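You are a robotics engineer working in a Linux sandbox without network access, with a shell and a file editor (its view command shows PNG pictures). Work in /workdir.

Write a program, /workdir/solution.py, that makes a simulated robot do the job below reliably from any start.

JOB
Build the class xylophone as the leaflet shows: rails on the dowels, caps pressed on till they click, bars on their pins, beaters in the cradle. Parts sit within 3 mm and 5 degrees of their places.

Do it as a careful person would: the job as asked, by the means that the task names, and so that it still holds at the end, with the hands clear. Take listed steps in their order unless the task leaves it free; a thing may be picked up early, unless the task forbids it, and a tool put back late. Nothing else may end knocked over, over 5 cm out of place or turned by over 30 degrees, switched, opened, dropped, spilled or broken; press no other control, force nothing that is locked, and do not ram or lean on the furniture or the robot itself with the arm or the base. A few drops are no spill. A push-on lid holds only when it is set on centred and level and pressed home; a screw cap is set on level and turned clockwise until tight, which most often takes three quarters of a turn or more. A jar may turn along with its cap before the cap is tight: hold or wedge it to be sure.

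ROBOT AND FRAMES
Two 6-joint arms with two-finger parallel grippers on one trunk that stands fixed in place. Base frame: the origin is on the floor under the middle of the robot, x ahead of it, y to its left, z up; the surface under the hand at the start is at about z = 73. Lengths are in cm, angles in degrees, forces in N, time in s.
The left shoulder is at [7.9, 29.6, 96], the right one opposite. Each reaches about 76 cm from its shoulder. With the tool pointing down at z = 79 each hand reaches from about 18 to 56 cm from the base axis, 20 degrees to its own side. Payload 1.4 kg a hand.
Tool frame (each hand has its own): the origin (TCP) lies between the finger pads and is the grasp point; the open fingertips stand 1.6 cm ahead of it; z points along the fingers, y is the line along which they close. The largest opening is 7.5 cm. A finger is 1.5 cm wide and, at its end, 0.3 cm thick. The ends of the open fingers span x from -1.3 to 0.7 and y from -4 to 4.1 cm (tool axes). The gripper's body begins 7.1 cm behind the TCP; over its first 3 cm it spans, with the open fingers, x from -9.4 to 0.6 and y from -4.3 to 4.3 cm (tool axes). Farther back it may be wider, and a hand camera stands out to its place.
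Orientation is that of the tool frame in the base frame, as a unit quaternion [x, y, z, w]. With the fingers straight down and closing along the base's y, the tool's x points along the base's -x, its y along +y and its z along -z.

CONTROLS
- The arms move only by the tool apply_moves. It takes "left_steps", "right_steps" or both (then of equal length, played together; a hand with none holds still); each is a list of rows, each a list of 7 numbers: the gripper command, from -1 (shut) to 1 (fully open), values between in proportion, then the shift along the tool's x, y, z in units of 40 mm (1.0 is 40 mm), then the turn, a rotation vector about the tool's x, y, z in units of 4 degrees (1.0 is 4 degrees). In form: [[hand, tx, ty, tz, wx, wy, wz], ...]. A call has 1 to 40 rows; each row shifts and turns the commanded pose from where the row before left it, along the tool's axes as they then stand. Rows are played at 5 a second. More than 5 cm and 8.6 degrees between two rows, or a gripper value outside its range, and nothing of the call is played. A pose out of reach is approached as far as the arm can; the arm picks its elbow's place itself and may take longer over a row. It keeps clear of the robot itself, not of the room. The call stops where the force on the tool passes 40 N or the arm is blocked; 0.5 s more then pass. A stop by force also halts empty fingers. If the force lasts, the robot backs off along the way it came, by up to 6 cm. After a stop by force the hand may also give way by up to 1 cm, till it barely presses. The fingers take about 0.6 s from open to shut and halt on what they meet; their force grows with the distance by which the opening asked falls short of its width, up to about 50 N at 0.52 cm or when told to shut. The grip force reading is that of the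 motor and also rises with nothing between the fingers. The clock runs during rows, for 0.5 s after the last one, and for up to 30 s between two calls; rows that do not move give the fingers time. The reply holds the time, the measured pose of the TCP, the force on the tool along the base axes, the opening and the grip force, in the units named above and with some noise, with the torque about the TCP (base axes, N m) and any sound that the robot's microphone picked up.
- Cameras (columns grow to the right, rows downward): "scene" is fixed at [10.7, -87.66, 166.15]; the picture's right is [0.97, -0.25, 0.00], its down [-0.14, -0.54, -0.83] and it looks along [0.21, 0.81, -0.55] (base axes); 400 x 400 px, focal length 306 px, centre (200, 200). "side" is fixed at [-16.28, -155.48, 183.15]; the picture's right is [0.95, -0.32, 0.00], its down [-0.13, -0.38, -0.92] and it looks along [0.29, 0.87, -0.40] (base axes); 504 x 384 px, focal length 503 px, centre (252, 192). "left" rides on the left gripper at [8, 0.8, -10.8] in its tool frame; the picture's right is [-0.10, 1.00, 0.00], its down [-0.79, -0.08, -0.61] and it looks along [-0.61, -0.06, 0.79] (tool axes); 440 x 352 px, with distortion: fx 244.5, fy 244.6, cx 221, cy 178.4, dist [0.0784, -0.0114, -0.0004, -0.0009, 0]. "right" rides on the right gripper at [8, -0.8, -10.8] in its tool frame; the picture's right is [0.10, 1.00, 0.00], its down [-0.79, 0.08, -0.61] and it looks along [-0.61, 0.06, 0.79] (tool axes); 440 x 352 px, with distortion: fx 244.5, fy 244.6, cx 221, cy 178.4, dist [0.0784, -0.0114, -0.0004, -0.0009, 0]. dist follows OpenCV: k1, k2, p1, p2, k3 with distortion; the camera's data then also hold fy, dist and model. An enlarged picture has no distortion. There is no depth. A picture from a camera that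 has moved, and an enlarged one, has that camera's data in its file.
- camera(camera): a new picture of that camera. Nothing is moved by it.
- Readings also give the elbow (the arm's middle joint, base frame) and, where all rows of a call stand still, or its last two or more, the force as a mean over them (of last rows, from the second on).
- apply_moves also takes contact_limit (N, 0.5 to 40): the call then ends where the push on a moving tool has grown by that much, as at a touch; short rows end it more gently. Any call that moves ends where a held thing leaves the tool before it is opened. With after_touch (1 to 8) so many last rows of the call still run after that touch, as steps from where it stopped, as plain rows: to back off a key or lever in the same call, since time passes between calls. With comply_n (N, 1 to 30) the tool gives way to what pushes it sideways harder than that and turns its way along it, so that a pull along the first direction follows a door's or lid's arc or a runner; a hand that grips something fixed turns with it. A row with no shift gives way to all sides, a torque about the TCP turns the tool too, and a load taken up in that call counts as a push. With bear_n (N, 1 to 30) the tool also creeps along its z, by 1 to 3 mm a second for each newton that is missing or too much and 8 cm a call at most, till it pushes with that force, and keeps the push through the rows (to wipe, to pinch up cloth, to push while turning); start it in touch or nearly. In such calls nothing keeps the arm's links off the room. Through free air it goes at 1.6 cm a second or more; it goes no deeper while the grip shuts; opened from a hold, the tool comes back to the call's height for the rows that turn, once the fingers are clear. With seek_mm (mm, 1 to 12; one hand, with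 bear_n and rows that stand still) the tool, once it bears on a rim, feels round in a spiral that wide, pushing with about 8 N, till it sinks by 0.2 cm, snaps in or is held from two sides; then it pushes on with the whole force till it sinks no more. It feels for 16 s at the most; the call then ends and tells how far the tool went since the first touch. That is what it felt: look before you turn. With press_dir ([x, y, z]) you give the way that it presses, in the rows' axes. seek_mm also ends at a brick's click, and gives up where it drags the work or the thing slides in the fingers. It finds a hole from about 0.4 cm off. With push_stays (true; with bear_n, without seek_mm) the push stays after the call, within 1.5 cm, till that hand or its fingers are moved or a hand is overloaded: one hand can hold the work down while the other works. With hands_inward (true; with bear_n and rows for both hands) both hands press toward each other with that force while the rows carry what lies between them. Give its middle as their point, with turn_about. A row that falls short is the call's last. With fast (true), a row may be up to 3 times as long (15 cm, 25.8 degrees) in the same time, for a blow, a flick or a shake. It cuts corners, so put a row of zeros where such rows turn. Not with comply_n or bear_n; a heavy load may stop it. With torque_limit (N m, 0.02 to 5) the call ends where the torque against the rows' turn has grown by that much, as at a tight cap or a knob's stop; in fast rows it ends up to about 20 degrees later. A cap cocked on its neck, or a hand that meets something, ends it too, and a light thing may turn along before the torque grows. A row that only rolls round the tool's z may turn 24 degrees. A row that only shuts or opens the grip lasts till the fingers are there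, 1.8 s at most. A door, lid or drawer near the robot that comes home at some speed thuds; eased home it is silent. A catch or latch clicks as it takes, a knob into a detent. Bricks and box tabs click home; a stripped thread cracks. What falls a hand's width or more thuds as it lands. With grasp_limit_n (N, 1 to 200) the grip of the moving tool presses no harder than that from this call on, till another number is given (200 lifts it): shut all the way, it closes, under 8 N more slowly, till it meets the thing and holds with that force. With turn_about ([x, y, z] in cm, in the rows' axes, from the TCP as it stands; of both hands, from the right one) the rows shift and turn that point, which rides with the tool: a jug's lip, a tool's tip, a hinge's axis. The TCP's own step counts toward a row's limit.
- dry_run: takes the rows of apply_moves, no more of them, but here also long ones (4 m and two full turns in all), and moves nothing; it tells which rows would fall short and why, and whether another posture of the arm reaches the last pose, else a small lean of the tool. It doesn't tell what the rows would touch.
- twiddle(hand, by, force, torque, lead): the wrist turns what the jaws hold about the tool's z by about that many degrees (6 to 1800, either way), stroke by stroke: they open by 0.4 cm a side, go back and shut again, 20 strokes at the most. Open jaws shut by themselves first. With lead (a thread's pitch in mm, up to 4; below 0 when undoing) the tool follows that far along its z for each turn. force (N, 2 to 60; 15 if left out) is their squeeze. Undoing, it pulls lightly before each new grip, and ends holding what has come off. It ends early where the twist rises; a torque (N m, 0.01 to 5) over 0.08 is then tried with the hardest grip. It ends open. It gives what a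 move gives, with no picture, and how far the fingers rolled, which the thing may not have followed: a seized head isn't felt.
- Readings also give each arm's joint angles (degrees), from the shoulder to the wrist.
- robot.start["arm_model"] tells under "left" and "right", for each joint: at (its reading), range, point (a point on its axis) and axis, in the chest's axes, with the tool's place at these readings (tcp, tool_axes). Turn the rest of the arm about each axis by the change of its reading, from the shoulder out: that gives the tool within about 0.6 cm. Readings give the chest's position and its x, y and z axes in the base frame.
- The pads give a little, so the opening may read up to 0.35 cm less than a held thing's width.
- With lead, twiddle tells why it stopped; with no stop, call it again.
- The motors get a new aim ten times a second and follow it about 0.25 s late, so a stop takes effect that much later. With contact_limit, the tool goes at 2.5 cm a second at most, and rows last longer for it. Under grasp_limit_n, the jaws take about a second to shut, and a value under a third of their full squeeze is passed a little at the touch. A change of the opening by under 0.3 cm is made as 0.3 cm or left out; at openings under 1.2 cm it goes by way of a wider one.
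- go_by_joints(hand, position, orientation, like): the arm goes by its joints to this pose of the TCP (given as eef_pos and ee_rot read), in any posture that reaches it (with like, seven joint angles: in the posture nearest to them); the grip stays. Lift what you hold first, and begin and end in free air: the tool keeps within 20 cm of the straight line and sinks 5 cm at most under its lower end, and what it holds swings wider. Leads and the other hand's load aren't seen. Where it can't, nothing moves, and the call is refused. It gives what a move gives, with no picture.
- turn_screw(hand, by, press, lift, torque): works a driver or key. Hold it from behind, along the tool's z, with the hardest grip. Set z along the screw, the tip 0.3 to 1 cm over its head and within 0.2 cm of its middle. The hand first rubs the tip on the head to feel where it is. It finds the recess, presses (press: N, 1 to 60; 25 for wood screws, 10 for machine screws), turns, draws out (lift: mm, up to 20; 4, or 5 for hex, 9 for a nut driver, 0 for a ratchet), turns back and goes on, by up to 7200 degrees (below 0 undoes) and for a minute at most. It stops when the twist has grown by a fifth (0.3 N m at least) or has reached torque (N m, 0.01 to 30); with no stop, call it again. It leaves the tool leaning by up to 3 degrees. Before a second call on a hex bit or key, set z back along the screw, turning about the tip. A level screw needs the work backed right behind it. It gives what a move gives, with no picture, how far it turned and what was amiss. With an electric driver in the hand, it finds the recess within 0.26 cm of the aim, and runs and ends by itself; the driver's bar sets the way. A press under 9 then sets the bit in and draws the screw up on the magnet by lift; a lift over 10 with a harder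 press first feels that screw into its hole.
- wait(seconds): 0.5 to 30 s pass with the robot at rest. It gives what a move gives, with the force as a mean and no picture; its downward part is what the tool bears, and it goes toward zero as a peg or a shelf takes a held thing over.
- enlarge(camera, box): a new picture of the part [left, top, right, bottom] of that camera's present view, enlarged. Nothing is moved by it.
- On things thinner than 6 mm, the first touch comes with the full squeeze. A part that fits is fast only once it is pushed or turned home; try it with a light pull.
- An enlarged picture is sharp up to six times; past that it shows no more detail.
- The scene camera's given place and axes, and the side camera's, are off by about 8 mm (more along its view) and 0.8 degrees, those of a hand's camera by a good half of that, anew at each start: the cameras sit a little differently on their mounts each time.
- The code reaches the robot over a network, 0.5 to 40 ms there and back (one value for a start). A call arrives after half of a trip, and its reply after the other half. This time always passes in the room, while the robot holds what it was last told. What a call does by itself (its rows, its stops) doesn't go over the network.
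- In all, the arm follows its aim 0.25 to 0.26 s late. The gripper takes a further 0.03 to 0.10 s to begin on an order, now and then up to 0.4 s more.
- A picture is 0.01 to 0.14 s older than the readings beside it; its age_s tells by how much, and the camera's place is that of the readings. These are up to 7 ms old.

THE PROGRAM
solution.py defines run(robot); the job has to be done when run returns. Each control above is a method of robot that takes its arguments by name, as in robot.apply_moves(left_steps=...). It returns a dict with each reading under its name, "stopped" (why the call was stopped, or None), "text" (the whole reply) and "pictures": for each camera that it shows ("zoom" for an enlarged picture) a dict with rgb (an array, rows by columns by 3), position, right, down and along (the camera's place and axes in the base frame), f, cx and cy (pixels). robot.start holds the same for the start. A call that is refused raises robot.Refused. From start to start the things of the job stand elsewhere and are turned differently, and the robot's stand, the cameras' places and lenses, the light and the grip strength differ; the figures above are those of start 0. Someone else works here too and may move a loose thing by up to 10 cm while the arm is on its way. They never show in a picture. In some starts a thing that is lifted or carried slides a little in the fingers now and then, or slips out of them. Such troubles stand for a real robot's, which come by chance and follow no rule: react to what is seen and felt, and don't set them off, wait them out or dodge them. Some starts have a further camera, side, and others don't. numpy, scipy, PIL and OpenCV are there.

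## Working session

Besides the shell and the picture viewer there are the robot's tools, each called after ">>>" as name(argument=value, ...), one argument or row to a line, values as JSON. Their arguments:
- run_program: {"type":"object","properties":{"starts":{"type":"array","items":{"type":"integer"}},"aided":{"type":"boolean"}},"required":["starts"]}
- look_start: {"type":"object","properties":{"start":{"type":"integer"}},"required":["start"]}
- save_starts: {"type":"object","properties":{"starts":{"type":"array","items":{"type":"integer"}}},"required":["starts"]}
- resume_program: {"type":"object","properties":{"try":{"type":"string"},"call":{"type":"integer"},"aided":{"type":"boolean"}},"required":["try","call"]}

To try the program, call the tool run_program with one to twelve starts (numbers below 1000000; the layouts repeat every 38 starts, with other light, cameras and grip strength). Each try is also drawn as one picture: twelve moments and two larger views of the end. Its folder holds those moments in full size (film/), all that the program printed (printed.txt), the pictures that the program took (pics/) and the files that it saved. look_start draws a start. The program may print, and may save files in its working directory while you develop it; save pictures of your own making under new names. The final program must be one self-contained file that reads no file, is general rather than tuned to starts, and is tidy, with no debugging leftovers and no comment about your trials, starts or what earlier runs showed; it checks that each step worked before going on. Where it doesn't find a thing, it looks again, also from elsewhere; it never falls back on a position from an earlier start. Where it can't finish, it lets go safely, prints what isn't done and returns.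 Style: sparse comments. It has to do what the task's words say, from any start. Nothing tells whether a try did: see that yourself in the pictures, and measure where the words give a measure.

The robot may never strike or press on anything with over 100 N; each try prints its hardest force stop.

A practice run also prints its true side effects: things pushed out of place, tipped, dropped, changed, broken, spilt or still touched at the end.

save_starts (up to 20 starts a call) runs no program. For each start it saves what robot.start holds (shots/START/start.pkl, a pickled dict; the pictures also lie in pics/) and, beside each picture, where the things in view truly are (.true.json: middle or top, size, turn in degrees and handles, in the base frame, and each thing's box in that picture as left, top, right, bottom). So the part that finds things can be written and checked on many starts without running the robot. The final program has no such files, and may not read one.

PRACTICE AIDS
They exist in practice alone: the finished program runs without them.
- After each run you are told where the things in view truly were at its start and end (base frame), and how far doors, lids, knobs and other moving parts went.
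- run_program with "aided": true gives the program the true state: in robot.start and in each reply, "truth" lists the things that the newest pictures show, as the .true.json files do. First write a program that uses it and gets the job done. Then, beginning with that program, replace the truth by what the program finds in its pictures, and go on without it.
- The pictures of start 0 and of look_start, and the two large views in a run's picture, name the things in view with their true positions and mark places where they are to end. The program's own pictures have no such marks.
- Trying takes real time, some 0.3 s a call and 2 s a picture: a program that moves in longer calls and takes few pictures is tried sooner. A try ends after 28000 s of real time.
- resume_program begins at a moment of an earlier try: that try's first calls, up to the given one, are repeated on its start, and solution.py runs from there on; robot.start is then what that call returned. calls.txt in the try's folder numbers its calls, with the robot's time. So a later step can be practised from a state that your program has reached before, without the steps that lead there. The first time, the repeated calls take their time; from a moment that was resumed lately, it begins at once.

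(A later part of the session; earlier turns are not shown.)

View /workdir/tmp/leaf.png

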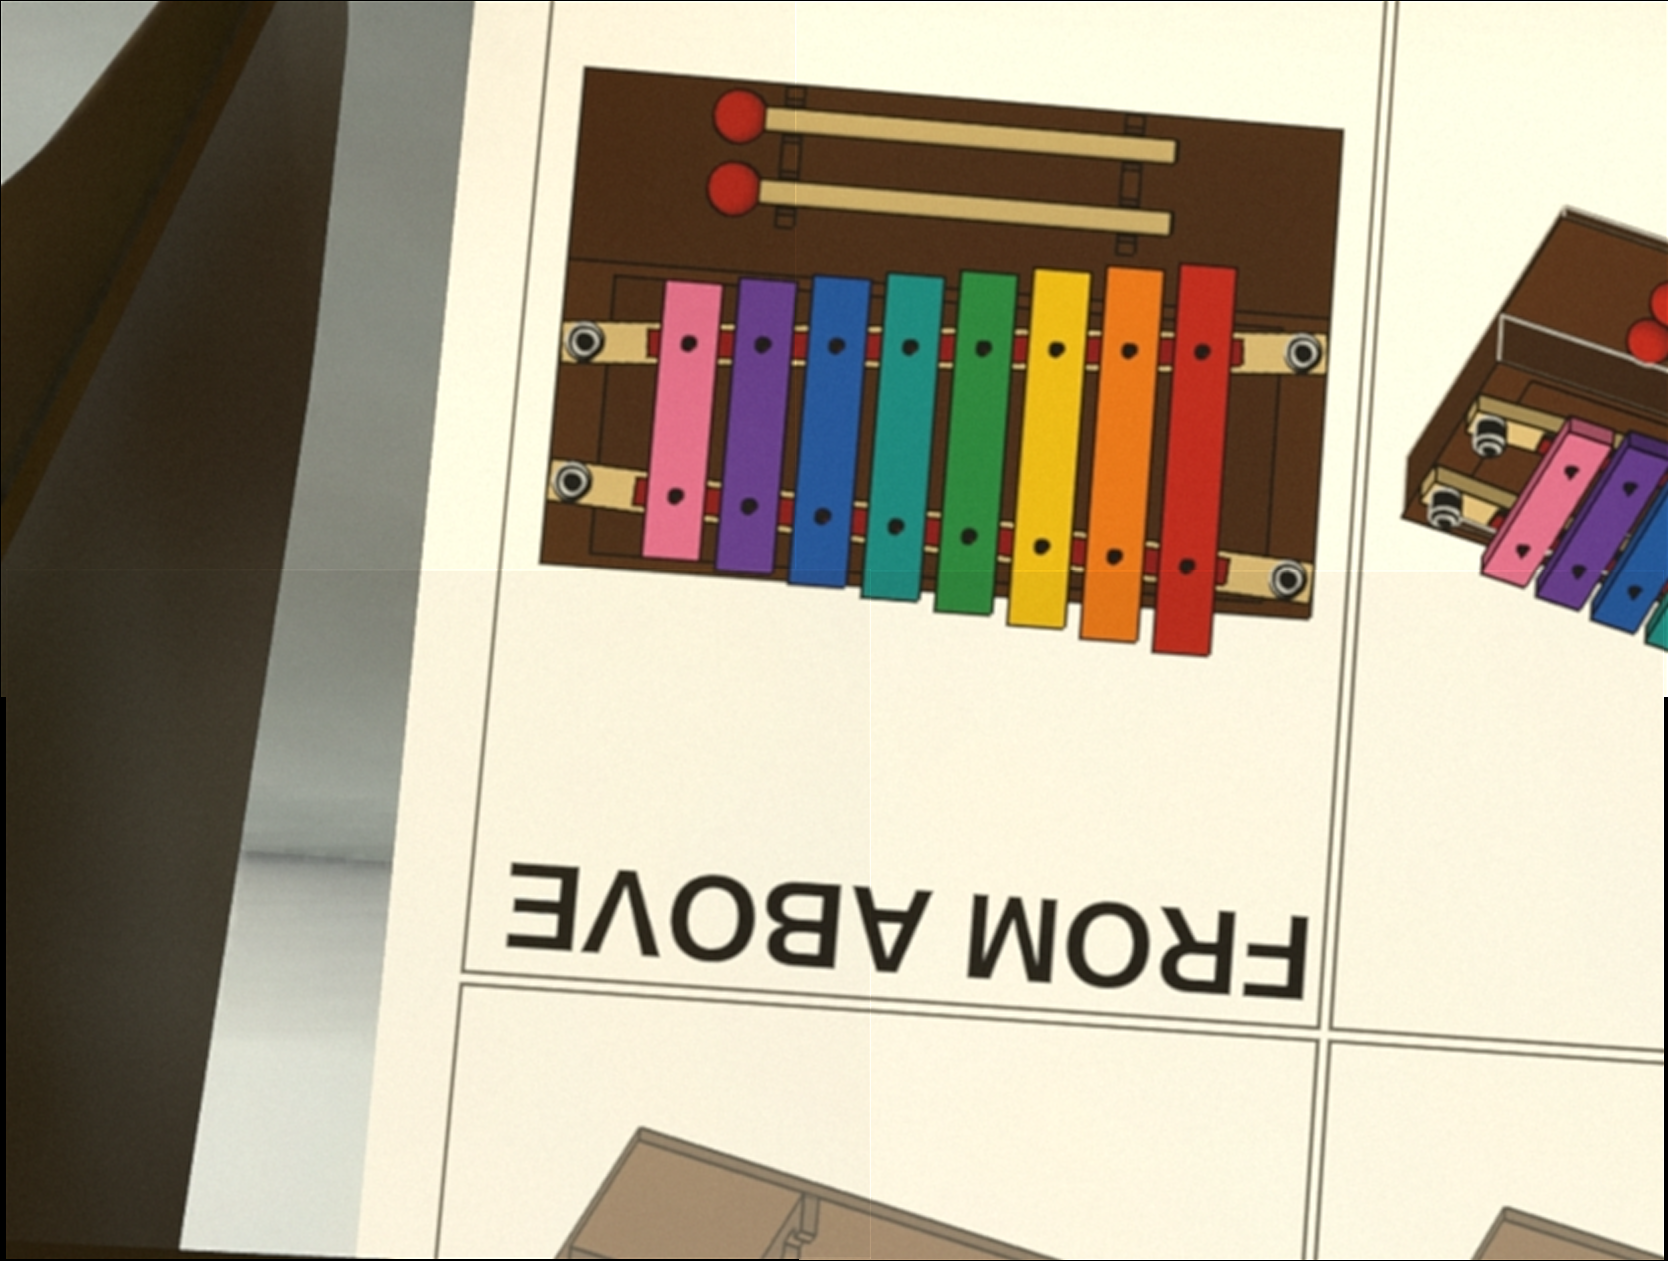

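```bash
cd /workdir && wc -l src/*.py && cat src/b_model.py src/e_kit.py
```

```text
  153 src/a_kin.py
  144 src/b_model.py
  281 src/c_vision.py
  253 src/d_arm.py
  290 src/e_kit.py
  157 src/f_plan.py
  279 src/g_eyes.py
  306 src/h_job.py
 1863 total


# ---------------------------------------------------------------- the kit's shapes
# Each part's origin is the middle of its underside. The box's x runs from its cradle to its far wall.

BARS = ("red", "orange", "yellow", "green", "teal", "blue", "purple", "pink")
COLOURS = dict(
    wood=(228, 203, 152), box=(94, 56, 17), table=(152, 157, 152), felt=(161, 25, 29), brass=(175, 135, 80),
    black=(33, 28, 19), red=(200, 42, 27), orange=(248, 140, 40), yellow=(220, 180, 17), green=(52, 168, 84),
    teal=(22, 148, 144), blue=(42, 108, 205), purple=(102, 58, 156), pink=(250, 135, 178), hand=(38, 30, 17),
    paper=(200, 200, 195))
# The range of hue, and the least saturation and brightness.
HUES = dict(red=(-12, 14, 0.55, 0.3), orange=(18, 35, 0.45, 0.7), yellow=(42, 58, 0.55, 0.5),
            green=(105, 155, 0.3, 0.25), teal=(162, 198, 0.35, 0.25), blue=(203, 240, 0.3, 0.25),
            purple=(250, 295, 0.3, 0.25), pink=(315, 350, 0.15, 0.5), wood=(25, 55, 0.2, 0.55))


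class Solid:
    """A convex solid: its planes, and points along its edges with the two faces that meet there."""

    def __init__(self, corners, colour, shade=1.0):
        corners = np.asarray(corners, float)
        hull = ConvexHull(corners)
        _, first, face = np.unique(hull.equations.round(4) + 0.0, axis=0, return_index=True, return_inverse=True)
        self.planes, face = hull.equations[first], face.ravel()
        self.corners, self.colour, self.rgb = corners, colour, shade * np.array(COLOURS[colour], float)
        self.low, self.high = corners.min(0), corners.max(0)
        self.middle = (self.low + self.high) / 2
        self.radius = np.linalg.norm(corners - self.middle, axis=1).max()
        rows = []
        for i, k in itertools.product(range(len(face)), range(3)):
            j = hull.neighbors[i, k]
            if j > i and face[j] != face[i]:
                a, b = corners[np.delete(hull.simplices[i], k)]
                length = np.linalg.norm(b - a)
                n = int(np.ceil(length / 0.12))
                along = a + (np.arange(n)[:, None] + 0.5) / n * (b - a)
                rest = np.r_[(b - a) / n, self.planes[face[i], :3], self.planes[face[j], :3]]
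                rows.append(np.c_[along, np.tile(rest, (n, 1))])
        self.edges = np.vstack(rows).reshape(-1, 4, 3)


def block(xs, ys, zs, colour):
    return Solid(list(itertools.product(xs, ys, zs)), colour)


def turned(x, y, profile, colour, shade=1.0, sides=16):
    """A solid of revolution about an upright axis; profile lists (radius, z)."""
    a = np.arange(sides) * 2 * np.pi / sides
    return Solid(np.vstack([np.c_[x + r * np.cos(a), y + r * np.sin(a), z + 0 * a] for r, z in profile]), colour, shade)


def hole(x, y, z, radius, colour):
    return turned(x, y, [(radius, z - 0.01), (radius, z + 0.004)], colour, 0.35)


def lengthwise(profile, colour):
    return Solid(turned(0, 0, profile, colour).corners[:, [2, 0, 1]], colour)


WALL_TOP, DOWEL_TOP, RAIL_TOP, FELT_TOP, PIN_TOP, BAR_TOP, CAP_TOP = 4.0, 6.2, 1.15, 1.42, 3.07, 1.1, 1.6
BOARD_THICKNESS, BAR_PITCH, PIN_PITCH, RAIL_HOLE, MIDDLE = 1.2, 3.2, 3.21, 15.72, 4.24
DOWELS = [(MIDDLE + row * (4.015 + end * 0.972), end * 15.695) for row in (1, -1) for end in (1, -1)]
NOTCHES, CRADLE_AXIS, REST_Y, REST_AXIS = (-5.98, -9.18), 2.65, 40.2, 1.9
PLATE = block((-15, 17.2), (-48, 48), (83, 86.5), "hand")


def box_shape():
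    solids = [block((-10.8, 10.8), (-16.75, 16.75), (0, 0.75), "box")]
    solids += [block(xs, (-14.7, 14.7), (0.75, WALL_TOP), "box") for xs in ((-2.35, -1.85), (10.3, 10.8))]
    solids += [turned(x, y, [(0.4, WALL_TOP), (0.4, 6.0), (0.27, DOWEL_TOP)], "wood") for x, y in DOWELS]
    for end in (1, -1):
        solids.append(block((-2.35, 10.8), (14.7 * end, 16.75 * end), (0.75, WALL_TOP), "box"))
        ys = (7.1 * end, 7.9 * end)
        solids.append(block((-10.68, -4.48), ys, (0.75, 2.1), "box"))
        for a, b, c, d in ((-10.68, -10.68, -10.08, -9.88), (-8.48, -8.28, -6.88, -6.68), (-5.28, -5.08, -4.48, -4.48)):
            profile = ((a, 2.1), (a, 2.7), (b, 3.1), (c, 3.1), (d, 2.7), (d, 2.1))
            solids.append(Solid([(x, y, z) for x, z in profile for y in ys], "box"))
    return solids


def board_shape():
    """The board, with the rests for the beaters and the stops at the box's corners."""
    solids = [block((-20.8, 12.2), (-42.5, 42.5), (-BOARD_THICKNESS, 0), "wood")]
    for i, j in itertools.product((1, -1), repeat=2):
        solids += [block((7.1 * i, 7.9 * i), (y * j, (y + 0.6) * j), (0, 2.4), "wood") for y in (38.9, 40.9)]
        solids.append(block((7.1 * i, 7.9 * i), (39.5 * j, 40.9 * j), (0, 1.35), "wood"))
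        solids.append(block((10.93 * i, 11.69 * i), (13.75 * j, 16.76 * j), (0, 0.7), "wood"))
        solids.append(block((7.98 * i, 11.69 * i), (16.76 * j, 17.51 * j), (0, 0.7), "wood"))
    return solids


@functools.lru_cache
def surroundings(leeway):
    """The table, and the space behind the board in which the leaflet stands."""
    leaflet = [(x + lean * z, side * (21 + leeway), z) for x, lean in ((16.5 - leeway, 0.36), (40, 0))
               for side in (1, -1) for z in (-BOARD_THICKNESS, 32)]
    return [block((-60, 60), (-90, 90), (-5, -BOARD_THICKNESS), "table"), Solid(leaflet, "paper")]


def rail_shape():
    solids = [block((-16.75, 16.75), (-0.9, 0.9), (0, RAIL_TOP), "wood"),
              block((-12.98, 12.98), (-0.57, 0.57), (RAIL_TOP, FELT_TOP), "felt")]
    solids += [hole(end * RAIL_HOLE, 0, RAIL_TOP, 0.47, "wood") for end in (1, -1)]
    pin = [(0.19, FELT_TOP), (0.19, 2.75), (0.1, PIN_TOP)]
    return solids + [turned((i - 3.5) * PIN_PITCH, 0, pin, "brass", sides=12) for i in range(8)]


def bar_length(i):
    return 17 - 5 * i / 7


def bar_shape(i):
    half = bar_length(i) / 2
    return [block((-half, half), (-1.24, 1.24), (0, BAR_TOP), BARS[i])] + [
        hole(end * 0.553 * half, 0, z, 0.3, BARS[i]) for end in (1, -1) for z in (BAR_TOP, 0.006)]


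def cap_shape():
    return [turned(0, 0, [(0.78, 0), (0.78, 1.28), (0.52, CAP_TOP)], "black", sides=24), hole(0, 0, 0.006, 0.4, "black")]


def beater_shape():
    ball = [(1.2 * np.sin(a), 9.9 - 1.2 * np.cos(a)) for a in np.linspace(0.3, np.pi - 0.15, 10)]
    return [lengthwise([(0.55, -9.4), (0.55, 9.0)], "wood"), lengthwise(ball, "red")]


def fingertips(gap):
    """The two finger ends, in the tool's axes."""
    corners = np.array([(0.58, 0, 1.6), (0.58, 0.27, 1.6), (-0.62, 0, 1.6), (-0.62, 0.1, 1.6),
                        (0.56, 0, -1.1), (0.56, 0.77, -1.1), (-2.65, 0, -1.1), (-2.65, 0.1, -1.1)])
    return [Solid((corners + (0, gap / 2, 0)) * (1, side, 1), "black") for side in (1, -1)]


@functools.lru_cache
def hand_shade(gap, tips=True):
    """What the hand hides from its camera, with a margin."""
    solids = [block((-9.4, 1.0), (-7, 7), (-12, -5.4), "hand")]
    for side in (1, -1):
        sections = [(-1.0, 0.65, -2.7, 0.87), (-7.0, 0.85, -7.0, 3.5)]
        for a, b in ([(1.7, 0.68, -0.72, 0.37), sections[0]], sections)[not tips:]:
            solids.append(Solid([(x, side * (gap / 2 + y), z) for z, near, far, thick in (a, b)
                                 for x in (near, far) for y in (-0.08, thick)], "hand"))
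    return solids


# ---------------------------------------------------------------- the parts and where they are

TABLE = 73.0
PITCHES = np.r_[-50:-35:2.5, -35:35:5, 35:51:2.5] * DEG
PAD = 1.25


def spins(axis, degrees):
    return np.array([pose(R=rot(axis * a * DEG)) for a in degrees])


def stances(poses, *degrees):
    """Poses, each with how far a part may be rolled, tipped and turned from it."""
    return [(T, degrees) for T in poses]


class Grips(namedtuple("Grips", "pose width square cost spares")):
    """One grip or many: the tool's pose in the part's axes, the width pinched, whether the pads lie flat on the part,
    what speaks against it, and how far each finger stands off before it shuts."""

    def only(self, which):
        return Grips(*(column[which] for column in self))


class Part:
    """A part: T is its pose (None while unknown), mark its plainest spot and patch the size of what shows in its colour.

    ups are its own directions that can point up on a flat top, and stances the turns from which it is looked for.
    rests are the ways to let it go on a flat top, the most useful first.
    pinches lists where the fingers may close on it: middle, axis, width, how far past they reach, and a cost;
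    spare is how far each stands off it before.
    guide is the height over its place at which it meets its pins or dowels; keys are the points that meet them.
    """

    def __init__(self, kind):
        self.kind, self.T, self.last, self.hint, self.fitted = kind, None, None, (0.5, None), False
        self.turns, self.rolls, self.colour, self.spare = spins(Z, (0, 180)), None, "red", 0.75
        if kind == "rail":
            self.shape, self.keys, self.mark = rail_shape(), np.outer((1, -1), X * RAIL_HOLE), Z * RAIL_TOP / 2
            self.pinches = [(np.array([i * PIN_PITCH, 0, 2.3]), X, PIN_PITCH + 0.38, 0.6, cost)
                            for i, cost in ((0, 0.5), (1, 0.1), (-1, 0.1), (2, 0.2), (-2, 0.2))]
            self.guide, self.patch, self.spare = DOWEL_TOP - WALL_TOP, (33.5, 1.14), 0.5
            self.ups = spins(X, (0, 90, -90, 113, -113, 135, -135))[:, 2, :3]
            self.stances = stances(spins(X, (0, 90, -90)), 0, 0, 2) + stances(spins(X, (30, -30, 120, -120)), 20, 4, 2)
            rests = [spins(X, (20, -20, 35, -35)), spins(X, (90, -90)), spins(X, (100, -100)),
                     spins(X, (130, -130))]
        elif kind == "cap":
            self.shape, self.keys, self.mark = cap_shape(), np.zeros((1, 3)), Z * CAP_TOP / 2
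            self.turns, self.rolls = spins(Z, range(0, 360, 15)), Z
            self.pinches = [(apply(T, (x, 0, z)), T[:3, 1], 1.56, 0.55, cost) for T in self.turns[:12]
                            for x, z, cost in ((0, 0.85, 0), (0.25, 1.25, 1.5), (-0.25, 1.25, 1.5))]
            self.pinches.append((self.mark, Z, CAP_TOP, 0.45, 0.5))
            self.guide, self.patch, self.colour = DOWEL_TOP - WALL_TOP - RAIL_TOP, (1.56, 1.56), "black"
            self.ups = [Z, X, -X, -Z]
            self.stances = stances(spins(Y, (0, 180)), 0, 0, 0) + stances(spins(Z, range(0, 360, 90)) @ spins(Y, [90]), 0, 0, 25)
            rests = [spins(Y, (angle, -angle)) for angle in (20, 90, 112)] + [spins(Y, [180])]
        elif kind == "beater":
            self.shape, self.keys, self.mark = beater_shape(), np.outer((1, -1), X * 7.5), X * 9.9
            self.turns, self.rolls = spins(X, (0, 10, -10, 20, -20)), X
            self.pinches = [(X * x, Y, 1.1, 0.62, 0.03 * abs(x - 2)) for x in (2, -1, -4, 5)]
            self.guide, self.patch = 1.0, (2.4, 2.4)
            self.ups, rests = [Z, rot(Y * 1.9 * DEG) @ Z], []
            self.stances = stances(spins(Z, range(0, 360, 40)), 0, 8, 14)
        else:
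            length = bar_length(BARS.index(kind))
            self.shape, self.keys = bar_shape(BARS.index(kind)), np.outer((1, -1), X * 0.553 * length / 2)
            self.mark = Z * BAR_TOP / 2
            self.pinches = [(self.mark + X * x, axis, width, 0.25, 0.25 * abs(x))
                            for x in (0, 2, -2, 4.5, -4.5) for axis, width in ((Y, 2.48), (Z, BAR_TOP))]
            self.guide, self.patch, self.colour = PIN_TOP - FELT_TOP, (length, 2.48), kind
            self.ups = [Z, Y, -Y, -Z]
            self.stances = stances(spins(X, (0, 90)), 0, 0, 3) + stances(spins(X, (20, -20, 60, -60)), 14, 14, 3)
            rests = [spins(X, (25, -25, 50, -50)), spins(Y, (80, -80)), spins(X, (90, -90)), spins(X, [180])]
        self.shades = [self.colour] + ["felt"] * (self.colour == "red")
        self.name = kind + " bar" if kind in BARS else kind
        points = np.vstack([s.edges[:, 0] for s in self.shape])
        self.cloud = points[np.unique(np.rint(points / 0.5), axis=0, return_index=True)[1]]
        self.soles = self.cloud[self.cloud[:, 2] < 1.45]
        if kind == "cap":
            self.soles = self.mark + 0.79 * np.r_[np.eye(3), -np.eye(3)]
        self.rests = [np.array([self.lying(T) for T in way]) for way in [spins(Y, [-1.9 * (kind == "beater")])] + rests]

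    @property
    def firm(self):
        return self.fitted and self.kind in ("rail", "cap")

    def lose(self, near=None):
        self.last = apply(self.T, self.mark) if near is None else near
        self.T, self.hint, self.fitted = None, (0.5, None), False

    def misses(self, T, target):
        """How far its keys are, when it is at T, from theirs at the target."""
        return apply(T, self.keys) - apply(target, self.keys)

    def seated(self, target, lift=0.45):
        """Pins and dowels leave no room for small misses, but a beater can lie anywhere along its notches."""
        miss = self.misses(self.T, target)
        return (np.abs(miss[:, :2]) < ((0.45, 0.22) if self.kind == "beater" else 0.6)).all() and miss[:, 2].max() < lift

    def about(self, T, turn):
        """T turned about the part's mark, in its own axes."""
        return T @ pose(self.mark) @ pose(R=rot(turn)) @ pose(-self.mark)

    def lying(self, T):
        """The pose with T's tilt that it gets when it is tipped over its lowest point on a flat top."""
        R = rot(-Z * np.arctan2(-T[0, 1], T[1, 1]) if self.kind == "cap" else -Z * yaw_of(T) * (T[2, 0] ** 2 < 0.9)) @ T[:3, :3]
        lowest = self.cloud[(self.cloud @ R[2]).argmin()]
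        return pose(lowest * (1, 1, 0) - R @ lowest, R)

    def tilt(self, T):
        """The turn, in its own axes, that would lay it as on a flat top."""
        return np.cross(max(self.ups, key=lambda up: up @ T[2, :3]), T[2, :3])

    def settled(self, T):
        """Where it comes to lie when it is let go at T on a flat top."""
        pivot, up = pose(self.cloud[(self.cloud @ T[2, :3]).argmin()]), T[2, :3]
        turns = [unit(np.cross(other, up)) * np.arccos(min(other @ up, 1)) for other in self.ups]
        poses = [T @ pivot @ pose(R=rot(turn)) @ inv(pivot) for turn in sorted(turns, key=np.linalg.norm)]
        return next((P for P in poses if apply(P, self.mark)[2] < apply(T, self.mark)[2] + 0.01), T)

    def level(self, T):
        return np.linalg.norm(self.tilt(T)) < 3 * DEG

    def upright(self, T):
        return self.level(T) and T[2, 2] > 0.9

    def unsteady(self, relief, poses):
        """What speaks against it lying at these poses: a half that hangs in the air, or points sunk in something."""
        soles = self.soles[::1 + len(self.soles) // 70]
        gaps = relief.gaps(poses, soles[:, None], 0.1)
        air = np.maximum(*(gaps[:, (soles[:, 0] - 0.4 * self.mark[0]) * half > -0.6].min(1) for half in (1, -1)))
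        sunk = np.clip(-gaps - 0.15, 0, 1.5)
        return 0.1 * (np.clip(air - 0.15, 0, 2) + sunk.max(1)) + 0.3 * sunk.mean(1)

    def unrolled(self, T):
        """T with a round part's y laid level."""
        if self.kind == "beater":
            return self.about(T, -X * np.arctan2(T[2, 1], T[2, 2]))
        return self.about(T, Z * np.arctan2(T[2, 1], T[2, 0])) if self.kind == "cap" and abs(T[2, 2]) < 0.99 else T

    def doubt(self, T):
        """How far off a pose at which it was seen may be."""
        turn = 8 if self.kind == "cap" else 3
        return spread((0.3, 0.3, 0.08), (0.5, 0.5, turn)) if self.level(T) else spread(0.2, (4, turn, turn), T)

    def askew(self, up):
        """Further pinches: aslant on a cap that lies on its side, across a rolled part, on an upturned rail's flanks."""
        if self.kind == "cap":
            angles = [a for a in range(15, 180, 15) if a != 90 and abs(up[2]) < 0.3]
            return [(self.mark, rot(up * a * DEG) @ Z, 2.1, 0.45, 2) for a in angles]
        if self.kind == "beater" or min(abs(up[1:])) < 0.26 and (self.kind != "rail" or up[2] > 0.5):
            return []
        y = unit(np.cross(up, X))
        corners = np.vstack([s.corners for s in self.shape[:2]]) - self.mark
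        across, heights = corners @ y, corners @ unit(up - up[0] * X)
        depth = -min(heights[side * across > (side * across).max() - 0.1].max() for side in (1, -1))
        middle = self.mark + y * (across.max() + across.min()) / 2
        ways = [(middle, y, np.ptp(across), np.clip(depth + 0.25, 0.25, 0.9))]
        ways += [(self.mark, Y, 1.8, 0.1)] * (self.kind == "rail" and bool(up[2] < -0.6))
        return [(middle + X * i * PIN_PITCH, *way, 1 + 0.3 * abs(i)) for middle, *way in ways for i in (0, 1, -1)]

    def grips(self, T):
        """The grips that pinch it when it lies at T."""
        grips, up = [], T[2, :3]
        pinches = self.pinches + self.askew(up)
        for (k, (middle, axis, width, depth, cost)), sign in itertools.product(enumerate(pinches), (1, -1)):
            if abs(axis @ up) < 0.3 or k >= len(self.pinches):
                y = sign * axis
                down = unit((up @ y) * y - up)
                for pitch in PITCHES:
                    z = rot(-y * pitch) @ down
                    pad = middle - down * (0.35 * np.cos(pitch) + 0.6 * abs(np.sin(pitch)) - depth)
                    grip = pose(pad - PAD * z, np.c_[np.cross(y, z), y, z])
                    if self.kind != "rail" or (apply(grip, FINGER_END)[:, 2].min() > 1.3 if axis is X else abs(z[0]) < 0.3):
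                        grips.append((grip, width, k < len(self.pinches), cost + 2 * abs(axis @ up), (0.1, 0.1)))
        return Grips(*map(np.array, zip(*grips or [(T, 1, False, np.inf, (0, 0))])))


def finger_cloud(backs):
    """Points on a finger, so far back from its end, with its pad at y = 0."""
    points = []
    for back in backs:
        far, thick = -0.65 - 0.75 * back, max(0.3 + 0.18 * back, 0.46 * back - 0.5)
        for share in np.linspace(0, 1, 5 + int(1.5 * back)):
            points += [(0.62 + share * (far - 0.7), y, 1.6 - back) for y in (0, thick * (1 - 0.7 * share))]
    return np.array(points)


FINGER_END, MIRROR = finger_cloud(np.r_[0:3:0.4]), np.array([[(1, 1, 1)], [(1, -1, 1)]])


@functools.lru_cache
def hand_cloud(gap, ends=True):
    """Points on the fingers, the gripper's body and its camera, in the tool's axes."""
    fingers = (finger_cloud(np.r_[0 if ends else 3:9:0.75]) + Y * gap / 2) * MIRROR
    body = itertools.product(np.linspace(-9.4, 1, 8), np.linspace(-5, 5, 7), (-7, -11, -16))
    camera = np.array(list(itertools.product((-2.4, -0.8, 0.8, 2.4), (-3, -1.5, 0, 1.5, 3), (0.3, -2.6))))
    return np.vstack([*fingers, list(body), camera @ rot(-Y * 38 * DEG).T + (8, 0, -10.8)])


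class Relief:
    """How high a scene reaches over each spot of the table; the hand is to pass it by the clearance."""

    CELL, CORNER, SIZE = 0.1, np.array([5, -75]), np.array([950, 1500])

    def __init__(self, scene, clearance=0.6):
        self.tops, self.clearance = {0: np.zeros(self.SIZE, np.float32)}, clearance
        for solid, T in ((solid, T) for solids, T in scene for solid in solids):
            cells = self.cells(apply(T, solid.corners))
            area = tuple(map(slice, cells.min(0), cells.max(0) + 1))
            x, y = (index * self.CELL + corner for index, corner in zip(np.ogrid[area], self.CORNER))
            top, bottom = np.inf, -np.inf
            for a, b, c, d in solid.planes @ inv(T):
                height = (a * x + d + b * y).astype(np.float32) / np.float32(-c if abs(c) > 1e-6 else -1e-6)
                top, bottom = (np.minimum(top, height), bottom) if c > -1e-6 else (top, np.maximum(bottom, height))
            self.tops[0][area] = np.maximum(self.tops[0][area], np.where(top > bottom, top, 0))

    def cells(self, points):
        return np.clip(np.rint((points[..., :2] - self.CORNER) / self.CELL).astype(int), 0, self.SIZE - 1)

    def gaps(self, poses, points, margin=0):
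        """For each pose, how far these points stay over all that lies within the margin around them."""
        if margin not in self.tops:
            self.tops[margin] = cv2.dilate(self.tops[0], np.ones((2 * round(margin / self.CELL) + 1,) * 2))
        P = points.reshape(-1, 3) @ np.swapaxes(poses[..., :3, :3], -1, -2) + poses[..., None, :3, 3]
        gaps = P[..., 2] - self.tops[margin][tuple(np.moveaxis(self.cells(P), -1, 0))]
        return gaps.reshape(poses.shape[:-2] + points.shape[:-1]).min(-1)


class Kit:
    """The box on its board (T), and the parts. leeway scales the margins that are kept from what stands around."""

    def __init__(self):
        self.T, self.box, self.board, self.leeway = None, box_shape(), board_shape(), 2
        self.parts = [Part(kind) for kind in ("rail",) * 2 + ("cap",) * 4 + BARS + ("beater",) * 2]

    def steps(self):
        """The leaflet's steps, in order: the kind of part and its place in the box's axes."""
        for a, b in (DOWELS[:2], DOWELS[2:]):
            yield "rail", flat((a[0] + b[0]) / 2, 0, WALL_TOP, np.arctan2(a[1] - b[1], a[0] - b[0]))
        for x, y in DOWELS:
            yield "cap", flat(x, y, WALL_TOP + RAIL_TOP)
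        for i, colour in enumerate(BARS):
            yield colour, flat(MIDDLE, (3.5 - i) * BAR_PITCH, WALL_TOP + FELT_TOP)
        for x in NOTCHES:
            yield "beater", flat(x, 0, CRADLE_AXIS, -90 * DEG)

    def landmarks(self):
        """What stands firmly enough to tell where a camera is."""
        return [(self.box + self.board, self.T)] + [(p.shape, p.T) for p in self.parts if p.firm]

    def others(self, *but):
        return [(p.shape, p.T) for p in self.parts if p.T is not None and not p.firm and p not in but]

    def obstacles(self, but=None):
        return self.landmarks() + self.others(but) + [(surroundings(self.leeway), self.T)]

    def likely(self, part, T, eye):
        """What a rough pose seen from eye may stand for: the part lying level on something, or leaning on something."""
        relief, tilt, poses = Relief(self.obstacles(part)), part.tilt(T), []
        if np.linalg.norm(tilt) < 20 * DEG:
            level, slides = part.about(T, tilt), np.arange(-2, 2, 0.03)
            slid = np.array([shifted(level, unit(apply(T, part.mark) - eye) * slide) for slide in slides])
            gaps = np.abs(relief.gaps(slid, part.soles)) + part.unsteady(relief, slid)
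            if gaps.min() < 0.12:
                poses.append(slid[(gaps + 0.03 * np.abs(slides)).argmin()])
        ground = apply(T, part.cloud)[:, 2] - relief.gaps(T, part.cloud[:, None], 0.3)
        return poses + [T] * bool(np.ptp(ground) > 0.3 and not (poses and part.level(T)))

    def rests(self, part, point):
        """A beater's pose on the board's rest, if its head is about at that point."""
        poses = [self.T @ flat(0, side * REST_Y, REST_AXIS) for side in (1, -1)] * (part.kind == "beater")
        return [T for T in poses if np.linalg.norm((apply(T, part.mark) - point)[:2]) < 3.5]

    def spots(self, part, rest):
        """Poses at which the part can be let go at this tilt: on the bare board, or a rail across the box."""
        grid = itertools.product(np.arange(-17, 8, 3), np.arange(-33, 34, 3), np.arange(-180, 180, 30) * DEG)
        spots, cloud = np.array([flat(x, y, 0, yaw) for x, y, yaw in grid]), part.cloud[::5]
        points = np.einsum("nij,kj->nki", spots[:, :2, :3], np.r_[cloud, apply(rest, cloud)]) + spots[:, None, :2, 3]
        edge = 0.8 if part.kind == "rail" else 2.0
        free = (np.abs(points - (-4.3, 0)) < (16.5 - edge, 38 - edge)).all((1, 2))
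        free &= (np.abs(points) > (12.3, 18.3)).any(2).all(1)
        spots, points = spots[free], points[free]
        others = [apply(inv(self.T) @ p.T, p.cloud)[:, :2] for p in self.parts if p.T is not None and p is not part]
        spots = spots[cKDTree(np.vstack(others + [(0, 0)])).query(points, distance_upper_bound=2)[0].min(1) > 1.5]
        if part.kind == "rail" and rest[2, 2] > -0.3:
            spots = np.vstack([spots, flat(MIDDLE, 0, WALL_TOP, 90 * DEG) @ part.turns])
        return self.T @ spots @ rest
```

```bash
cd /workdir && cat src/h_job.py
```

```text
# ---------------------------------------------------------------- the job

class Job:
    def __init__(self, robot):
        self.kit = Kit()
        self.eyes = Eyes(self.kit)
        self.arms = [Arm(robot, "left"), Arm(robot, "right")]
        self.shunned = []

    def home(self, arm):
        return tool((26, 47 * arm.side, 95), 40 * DEG * arm.side, 10 * DEG)

    def park(self, arm):
        if np.linalg.norm(arm.T[:3, 3] - self.home(arm)[:3, 3]) > 8:
            arm.run(route(self.kit, arm, self.home(arm)))

    def find_bearings(self, arm):
        """Finds how the arm's camera sits, and then where the box is."""
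        found = []
        for T in [self.home(arm)] + [tool((x, y * arm.side, 95), 0, 5 * DEG) for x, y in ((30, 35), (30, 25), (38, 42))]:
            arm.swing(T)
            found.append(self.eyes.find_camera(arm))
            if found[-1][0] > 0.8:
                break
        arm.eye = max(found, key=lambda f: f[0])[1]
        for x, y in ((30, 8), (34, 20), (34, -4), (40, 10), (30, 32)):
            arm.swing(tool((x, y * arm.side, 97), 0, 5 * DEG))
            if self.eyes.find_box(arm):
                return
        raise Trouble("the box isn't seen")

    def travel(self, arm, goal, opening=0):
        self.park(self.arms[arm is self.arms[0]])
        if 0 < opening < arm.opening:
            arm.fingers(opening)
        arm.run(route(self.kit, arm, goal))
        if opening > arm.opening:
            arm.fingers(opening)
        arm.anchor()

    def camera_over(self, point, height):
        """Brings a camera over the point; returns its arm, or None if it doesn't get there."""
        arm = self.arms[int(point[1] < self.kit.T[1, 3])]
        goal = view(arm, point, height)
        if goal is not None:
            with contextlib.suppress(Trouble):
                self.travel(arm, goal, 7.5)
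                return arm
        return None

    def look_at(self, point, height=19, least=0.78):
        arm = self.camera_over(point, height)
        if arm:
            self.eyes.scan(arm, self.eyes.look(arm), least)

    def look_for(self, part, height, aside=0, around=True):
        arm = self.camera_over(apply(part.T, part.mark) + aside, height)
        return arm is not None and self.eyes.see_lying(arm, part, around)

    def read_letters(self, part):
        """Looks at a bar that stands on its edge from both sides, to tell its top from its underside."""
        for side in (1, -1):
            if part.kind in BARS and part.T is not None and abs(part.T[2, 1]) > 0.7:
                self.look_for(part, 14, side * 11 * unit(part.T[:3, 2] * (1, 1, 0)))

    def survey(self):
        for arm in self.arms:
            arm.swing(self.home(arm))
        for arm in self.arms:
            self.find_bearings(arm)
            for x, y in ((-16, 8), (-15, 30), (9, 35)):
                self.look_at(apply(self.kit.T, (x, y * arm.side, 0)))
            self.park(arm)

    def search(self, parts):
        """Looks all over till these parts are found: first where one was last, and in the end from closer by."""
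        grid = [(19, 32), (5, 48), (-17, 46), (-22, 26), (-23, 6), (-6, 8), (6, 8), (-4, 28)]
        points = [apply(self.kit.T, (x, y * side, 0)) for x, y in grid for side in (-1, 1)]
        last = [np.r_[p.last[:2], self.kit.T[2, 3]] for p in parts if p.T is None and p.last is not None][:1]
        if last:
            points = last + sorted(points, key=lambda point: np.linalg.norm(point - last[0]))
        for height, least in ((19, 0.72), (13, 0.6)):
            for point in points:
                if any(p.T is None for p in parts):
                    self.look_at(point, height, least)
            for part in parts:
                if part.T is None and part.hint[1] is not None:
                    part.T = part.hint[1]
                    if not self.look_for(part, 17):
                        self.eyes.disprove(part)
        for part in parts:
            part.last = None

    def find_again(self, arm, part, around=True):
        """Looks at the part that the arm has come for; it may have been moved meanwhile."""
        before = part.T
        if not self.eyes.see_lying(arm, part, around) and around:
            self.eyes.disprove(part)
            raise Trouble(f"the {part.name} isn't where it was")
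        if np.linalg.norm(diff(part.T, before) * (1, 1, 1, 10, 10, 10)) > 1.2:
            raise Trouble(f"the {part.name} has moved")

    def pick(self, part, arm, grip):
        mark, approach = apply(part.T, part.mark), grip.pose @ pose(Y * (grip.spares[0] - grip.spares[1]) / 2)
        hover = shifted(part.T @ approach, Z * HOVER)
        outlook = view(arm, mark, 15) if hidden(arm, hover, mark) else None
        self.travel(arm, hover if outlook is None else outlook, grip.width + grip.spares.sum())
        self.find_again(arm, part)
        if outlook is not None:
            self.travel(arm, shifted(part.T @ approach, Z * HOVER))
            self.eyes.look(arm)
        self.shunned.append((part, arm, grip.pose))
        for _ in range(3):
            goal = part.T @ approach
            up = unit(Z - goal[:3, 1] * goal[2, 1])
            arm.line(shifted(goal, up * 1.8), 0.7)
            if not arm.lower(goal, up=up):
                raise Trouble(f"the fingers don't get down around the {part.name}")
            self.find_again(arm, part, around=False)
            if np.linalg.norm(apply(arm.T, Z * PAD) - apply(part.T @ approach, Z * PAD)) < 0.45:
                break
        held = inv(part.T) @ arm.T
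        held = held @ pose(Y * apply(inv(held) @ grip.pose, Z * PAD)[1])
        arm.fingers(0)
        if not (grip.width - 0.45 if grip.square else 0.6) < arm.gap < grip.width + 0.2:
            part.lose()
            raise Trouble(f"the fingers didn't close on the {part.name}")
        arm.holds, arm.grip, arm.width = part, held, arm.gap
        arm.rise(2.5)

    def offset(self, arm, target):
        return arm.holds.misses(arm.T @ inv(arm.grip), target)

    def check_hold(self, arm, target):
        """A cap doesn't show against the box, nor a beater against the board; there the fingers' gap has to do."""
        faint = arm.holds.kind in ("cap", "beater")
        if not (abs(arm.gap - arm.width) < 0.3 and (self.eyes.see_held(arm, target) or faint)):
            raise Trouble(f"the {arm.holds.name} isn't seen between the fingers")
        if arm.slack(target @ arm.grip) < 0:
            raise Trouble(f"the {arm.holds.name} has slid in the fingers")

    def sink(self, arm, target, guide):
        """Lets the held part down onto its pins or dowels and leans on it lightly; tells whether it slid over them."""
        def height():
            return self.offset(arm, target)[:, 2].mean()

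        arm.lower(shifted(target @ arm.grip, Z * (guide - 0.5)), free=False)
        for force in (3, 6):
            if height() > guide - 0.4:
                arm.bear(-Z * force)
        return height() < guide - 0.4

    def lower_onto(self, arm, target):
        """Brings the held part down over its pins or dowels, as far as it goes freely."""
        guide = arm.holds.guide
        self.check_hold(arm, target)
        if np.abs(self.offset(arm, shifted(target, Z * (guide + 2)))).max() > 0.8:
            arm.line(shifted(target @ arm.grip, Z * (guide + 2)), 0.7)
        for aside in [(0, 0, 0)] * 3 + [rot(Z * a * DEG) @ X * 0.15 for a in (0, 180, 90, 270)]:
            aim = shifted(target, aside)
            arm.lower(shifted(aim @ arm.grip, Z * (guide + 0.6)))
            self.check_hold(arm, target)
            if self.sink(arm, aim, guide):
                arm.lower(target @ arm.grip, free=False)
                self.check_hold(arm, target)
                miss = np.abs(self.offset(arm, target))
                if miss[:, :2].max() < 0.45 and miss[:, 2].max() < 0.8:
                    return
            arm.rise(guide + 1.5 - self.offset(arm, target)[:, 2].min())
        raise Trouble(f"the {arm.holds.name} doesn't go on")

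    def press(self, arm):
        """Presses down harder and harder till it clicks, or the hand begins to tip."""
        start = arm.T
        with contextlib.suppress(Trouble):
            for force in (10, 16, 21, 25, 29, 33, 37, 41):
                if not arm.clicked and np.linalg.norm(diff(arm.T, start)[3:]) < 5 * DEG:
                    arm.bear(-Z * force)
        arm.bear(-Z * 0)

    def let_go(self, arm):
        """Opens and rises; a hand that leans sideways first draws its lower finger out from under the part."""
        arm.holds = None
        arm.fingers(arm.gap + 0.5)
        if abs(arm.T[2, 1]) > 0.3:
            arm.line(arm.T @ pose(-Z * 2.5), 0.7)
        arm.rise(HOVER)

    def put_on(self, arm, target):
        part, arm.clicked = arm.holds, False
        self.travel(arm, shifted(target @ arm.grip, Z * (part.guide + 2)))
        self.lower_onto(arm, target)
        if part.kind == "cap":
            self.press(arm)
        part.T = target
        self.let_go(arm)
        if part.kind == "cap":
            fitted = arm.clicked
        else:
            relief = Relief(self.kit.obstacles())
            arm.fingers(next((w for w in (6, 4.5, 3) if relief.gaps(arm.T, hand_cloud(w), 0.5) > 0.5), arm.opening))
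            fitted = self.eyes.see_lying(arm, part) and part.seated(target)
        if not fitted:
            raise Trouble(f"the {part.name} isn't seated")
        part.T, part.fitted = target, True

    def set_down(self, arm, spot):
        part = arm.holds
        self.travel(arm, shifted(spot @ arm.grip, Z * HOVER))
        seen = self.eyes.see_held(arm, spot)
        arm.line(shifted(spot @ arm.grip, Z * 1.2), 0.7)
        arm.lower(shifted(spot @ arm.grip, -Z * 0.1), free=False)
        part.T = spot
        if not (seen and part.upright(spot)):
            part.lose()
            part.hint = 0.65, part.settled(spot)
        self.let_go(arm)

    def recover(self, arm):
        """Gets the hand empty and clear again after a step that went wrong."""
        for _ in range(3):
            with contextlib.suppress(Trouble):
                if arm.holds:
                    arm.fingers(0)
                    if arm.gap < 0.5:
                        arm.holds.lose(arm.T[:3, 3])
                        arm.holds = None
                if arm.holds:
                    self.set_down(arm, nearest_spot(self.kit, arm))
                elif arm.T[2, 3] < self.kit.T[2, 3] + 11:
                    arm.fingers(max(arm.opening, arm.gap + 0.5))
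                    arm.rise(HOVER)
                return
        raise Trouble(f"the {arm.hand} arm doesn't get clear")

    def choose(self, kind, targets):
        """The part of this kind that is easiest to bring to the targets, and its next move."""
        parts = [p for p in self.kit.parts if p.kind == kind and not p.fitted]
        for leeway in (2, 1, 0):
            self.kit.leeway = leeway
            self.search(parts + [p for p in self.kit.parts if p.last is not None])
            self.read_letters(parts[0])
            known = [p for p in parts if p.T is not None]
            if not known:
                raise Trouble(f"the {parts[0].name} isn't found")
            there = [p for p in known if (np.abs(apply(inv(self.kit.T), p.T[:3, 3])[:2]) < (11, 17)).all()]
            moves = [(p, plan(self.kit, self.arms, p, targets, [s[1:] for s in self.shunned if s[0] is p]))
                     for p in there or known]
            if any(move for _, move in moves):
                return min((m for m in moves if m[1]), key=lambda m: m[1].cost)
            for part in there or known:
                if not self.look_for(part, 15):
                    self.eyes.disprove(part)
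        raise Trouble(f"the {parts[0].name} can't be taken where it lies")

    def fit(self, kind, place):
        targets = self.kit.T @ place @ Part(kind).turns
        self.shunned = []
        for _ in range(16):
            part, move = self.choose(kind, targets)
            try:
                self.pick(part, move.arm, move.grip)
                if any(np.allclose(move.target, T) for T in targets):
                    self.put_on(move.arm, move.target)
                    return part
                self.set_down(move.arm, move.target)
            except Trouble:
                self.recover(move.arm)
        raise Trouble(f"the {part.name} doesn't get to its place")

    def stays(self, part):
        """Looks at a fitted part once more; if two views both have it off its place, it counts as loose again."""
        target = part.T
        for height in (15, 18):
            part.T = target
            if self.look_for(part, height, around=False) and part.seated(target, 0.9):
                part.T = target
                return True
        part.fitted = False
        return False

    def build(self):
        self.survey()
        self.search(self.kit.parts)
        for part, place in [(self.fit(kind, place), place) for kind, place in self.kit.steps()]:
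            if not (part.firm or self.stays(part)):
                self.fit(part.kind, place)

    def finish(self):
        for arm in self.arms:
            with contextlib.suppress(Trouble):
                if self.kit.T is not None:
                    self.recover(arm)
                    self.park(arm)


def run(robot):
    job = Job(robot)
    try:
        job.build()
    except Exception as trouble:
        left = ", ".join(part.name for part in job.kit.parts if not part.fitted)
        print(f"Not finished: {trouble}. Still to be fitted: {left}.")
    job.finish()
```

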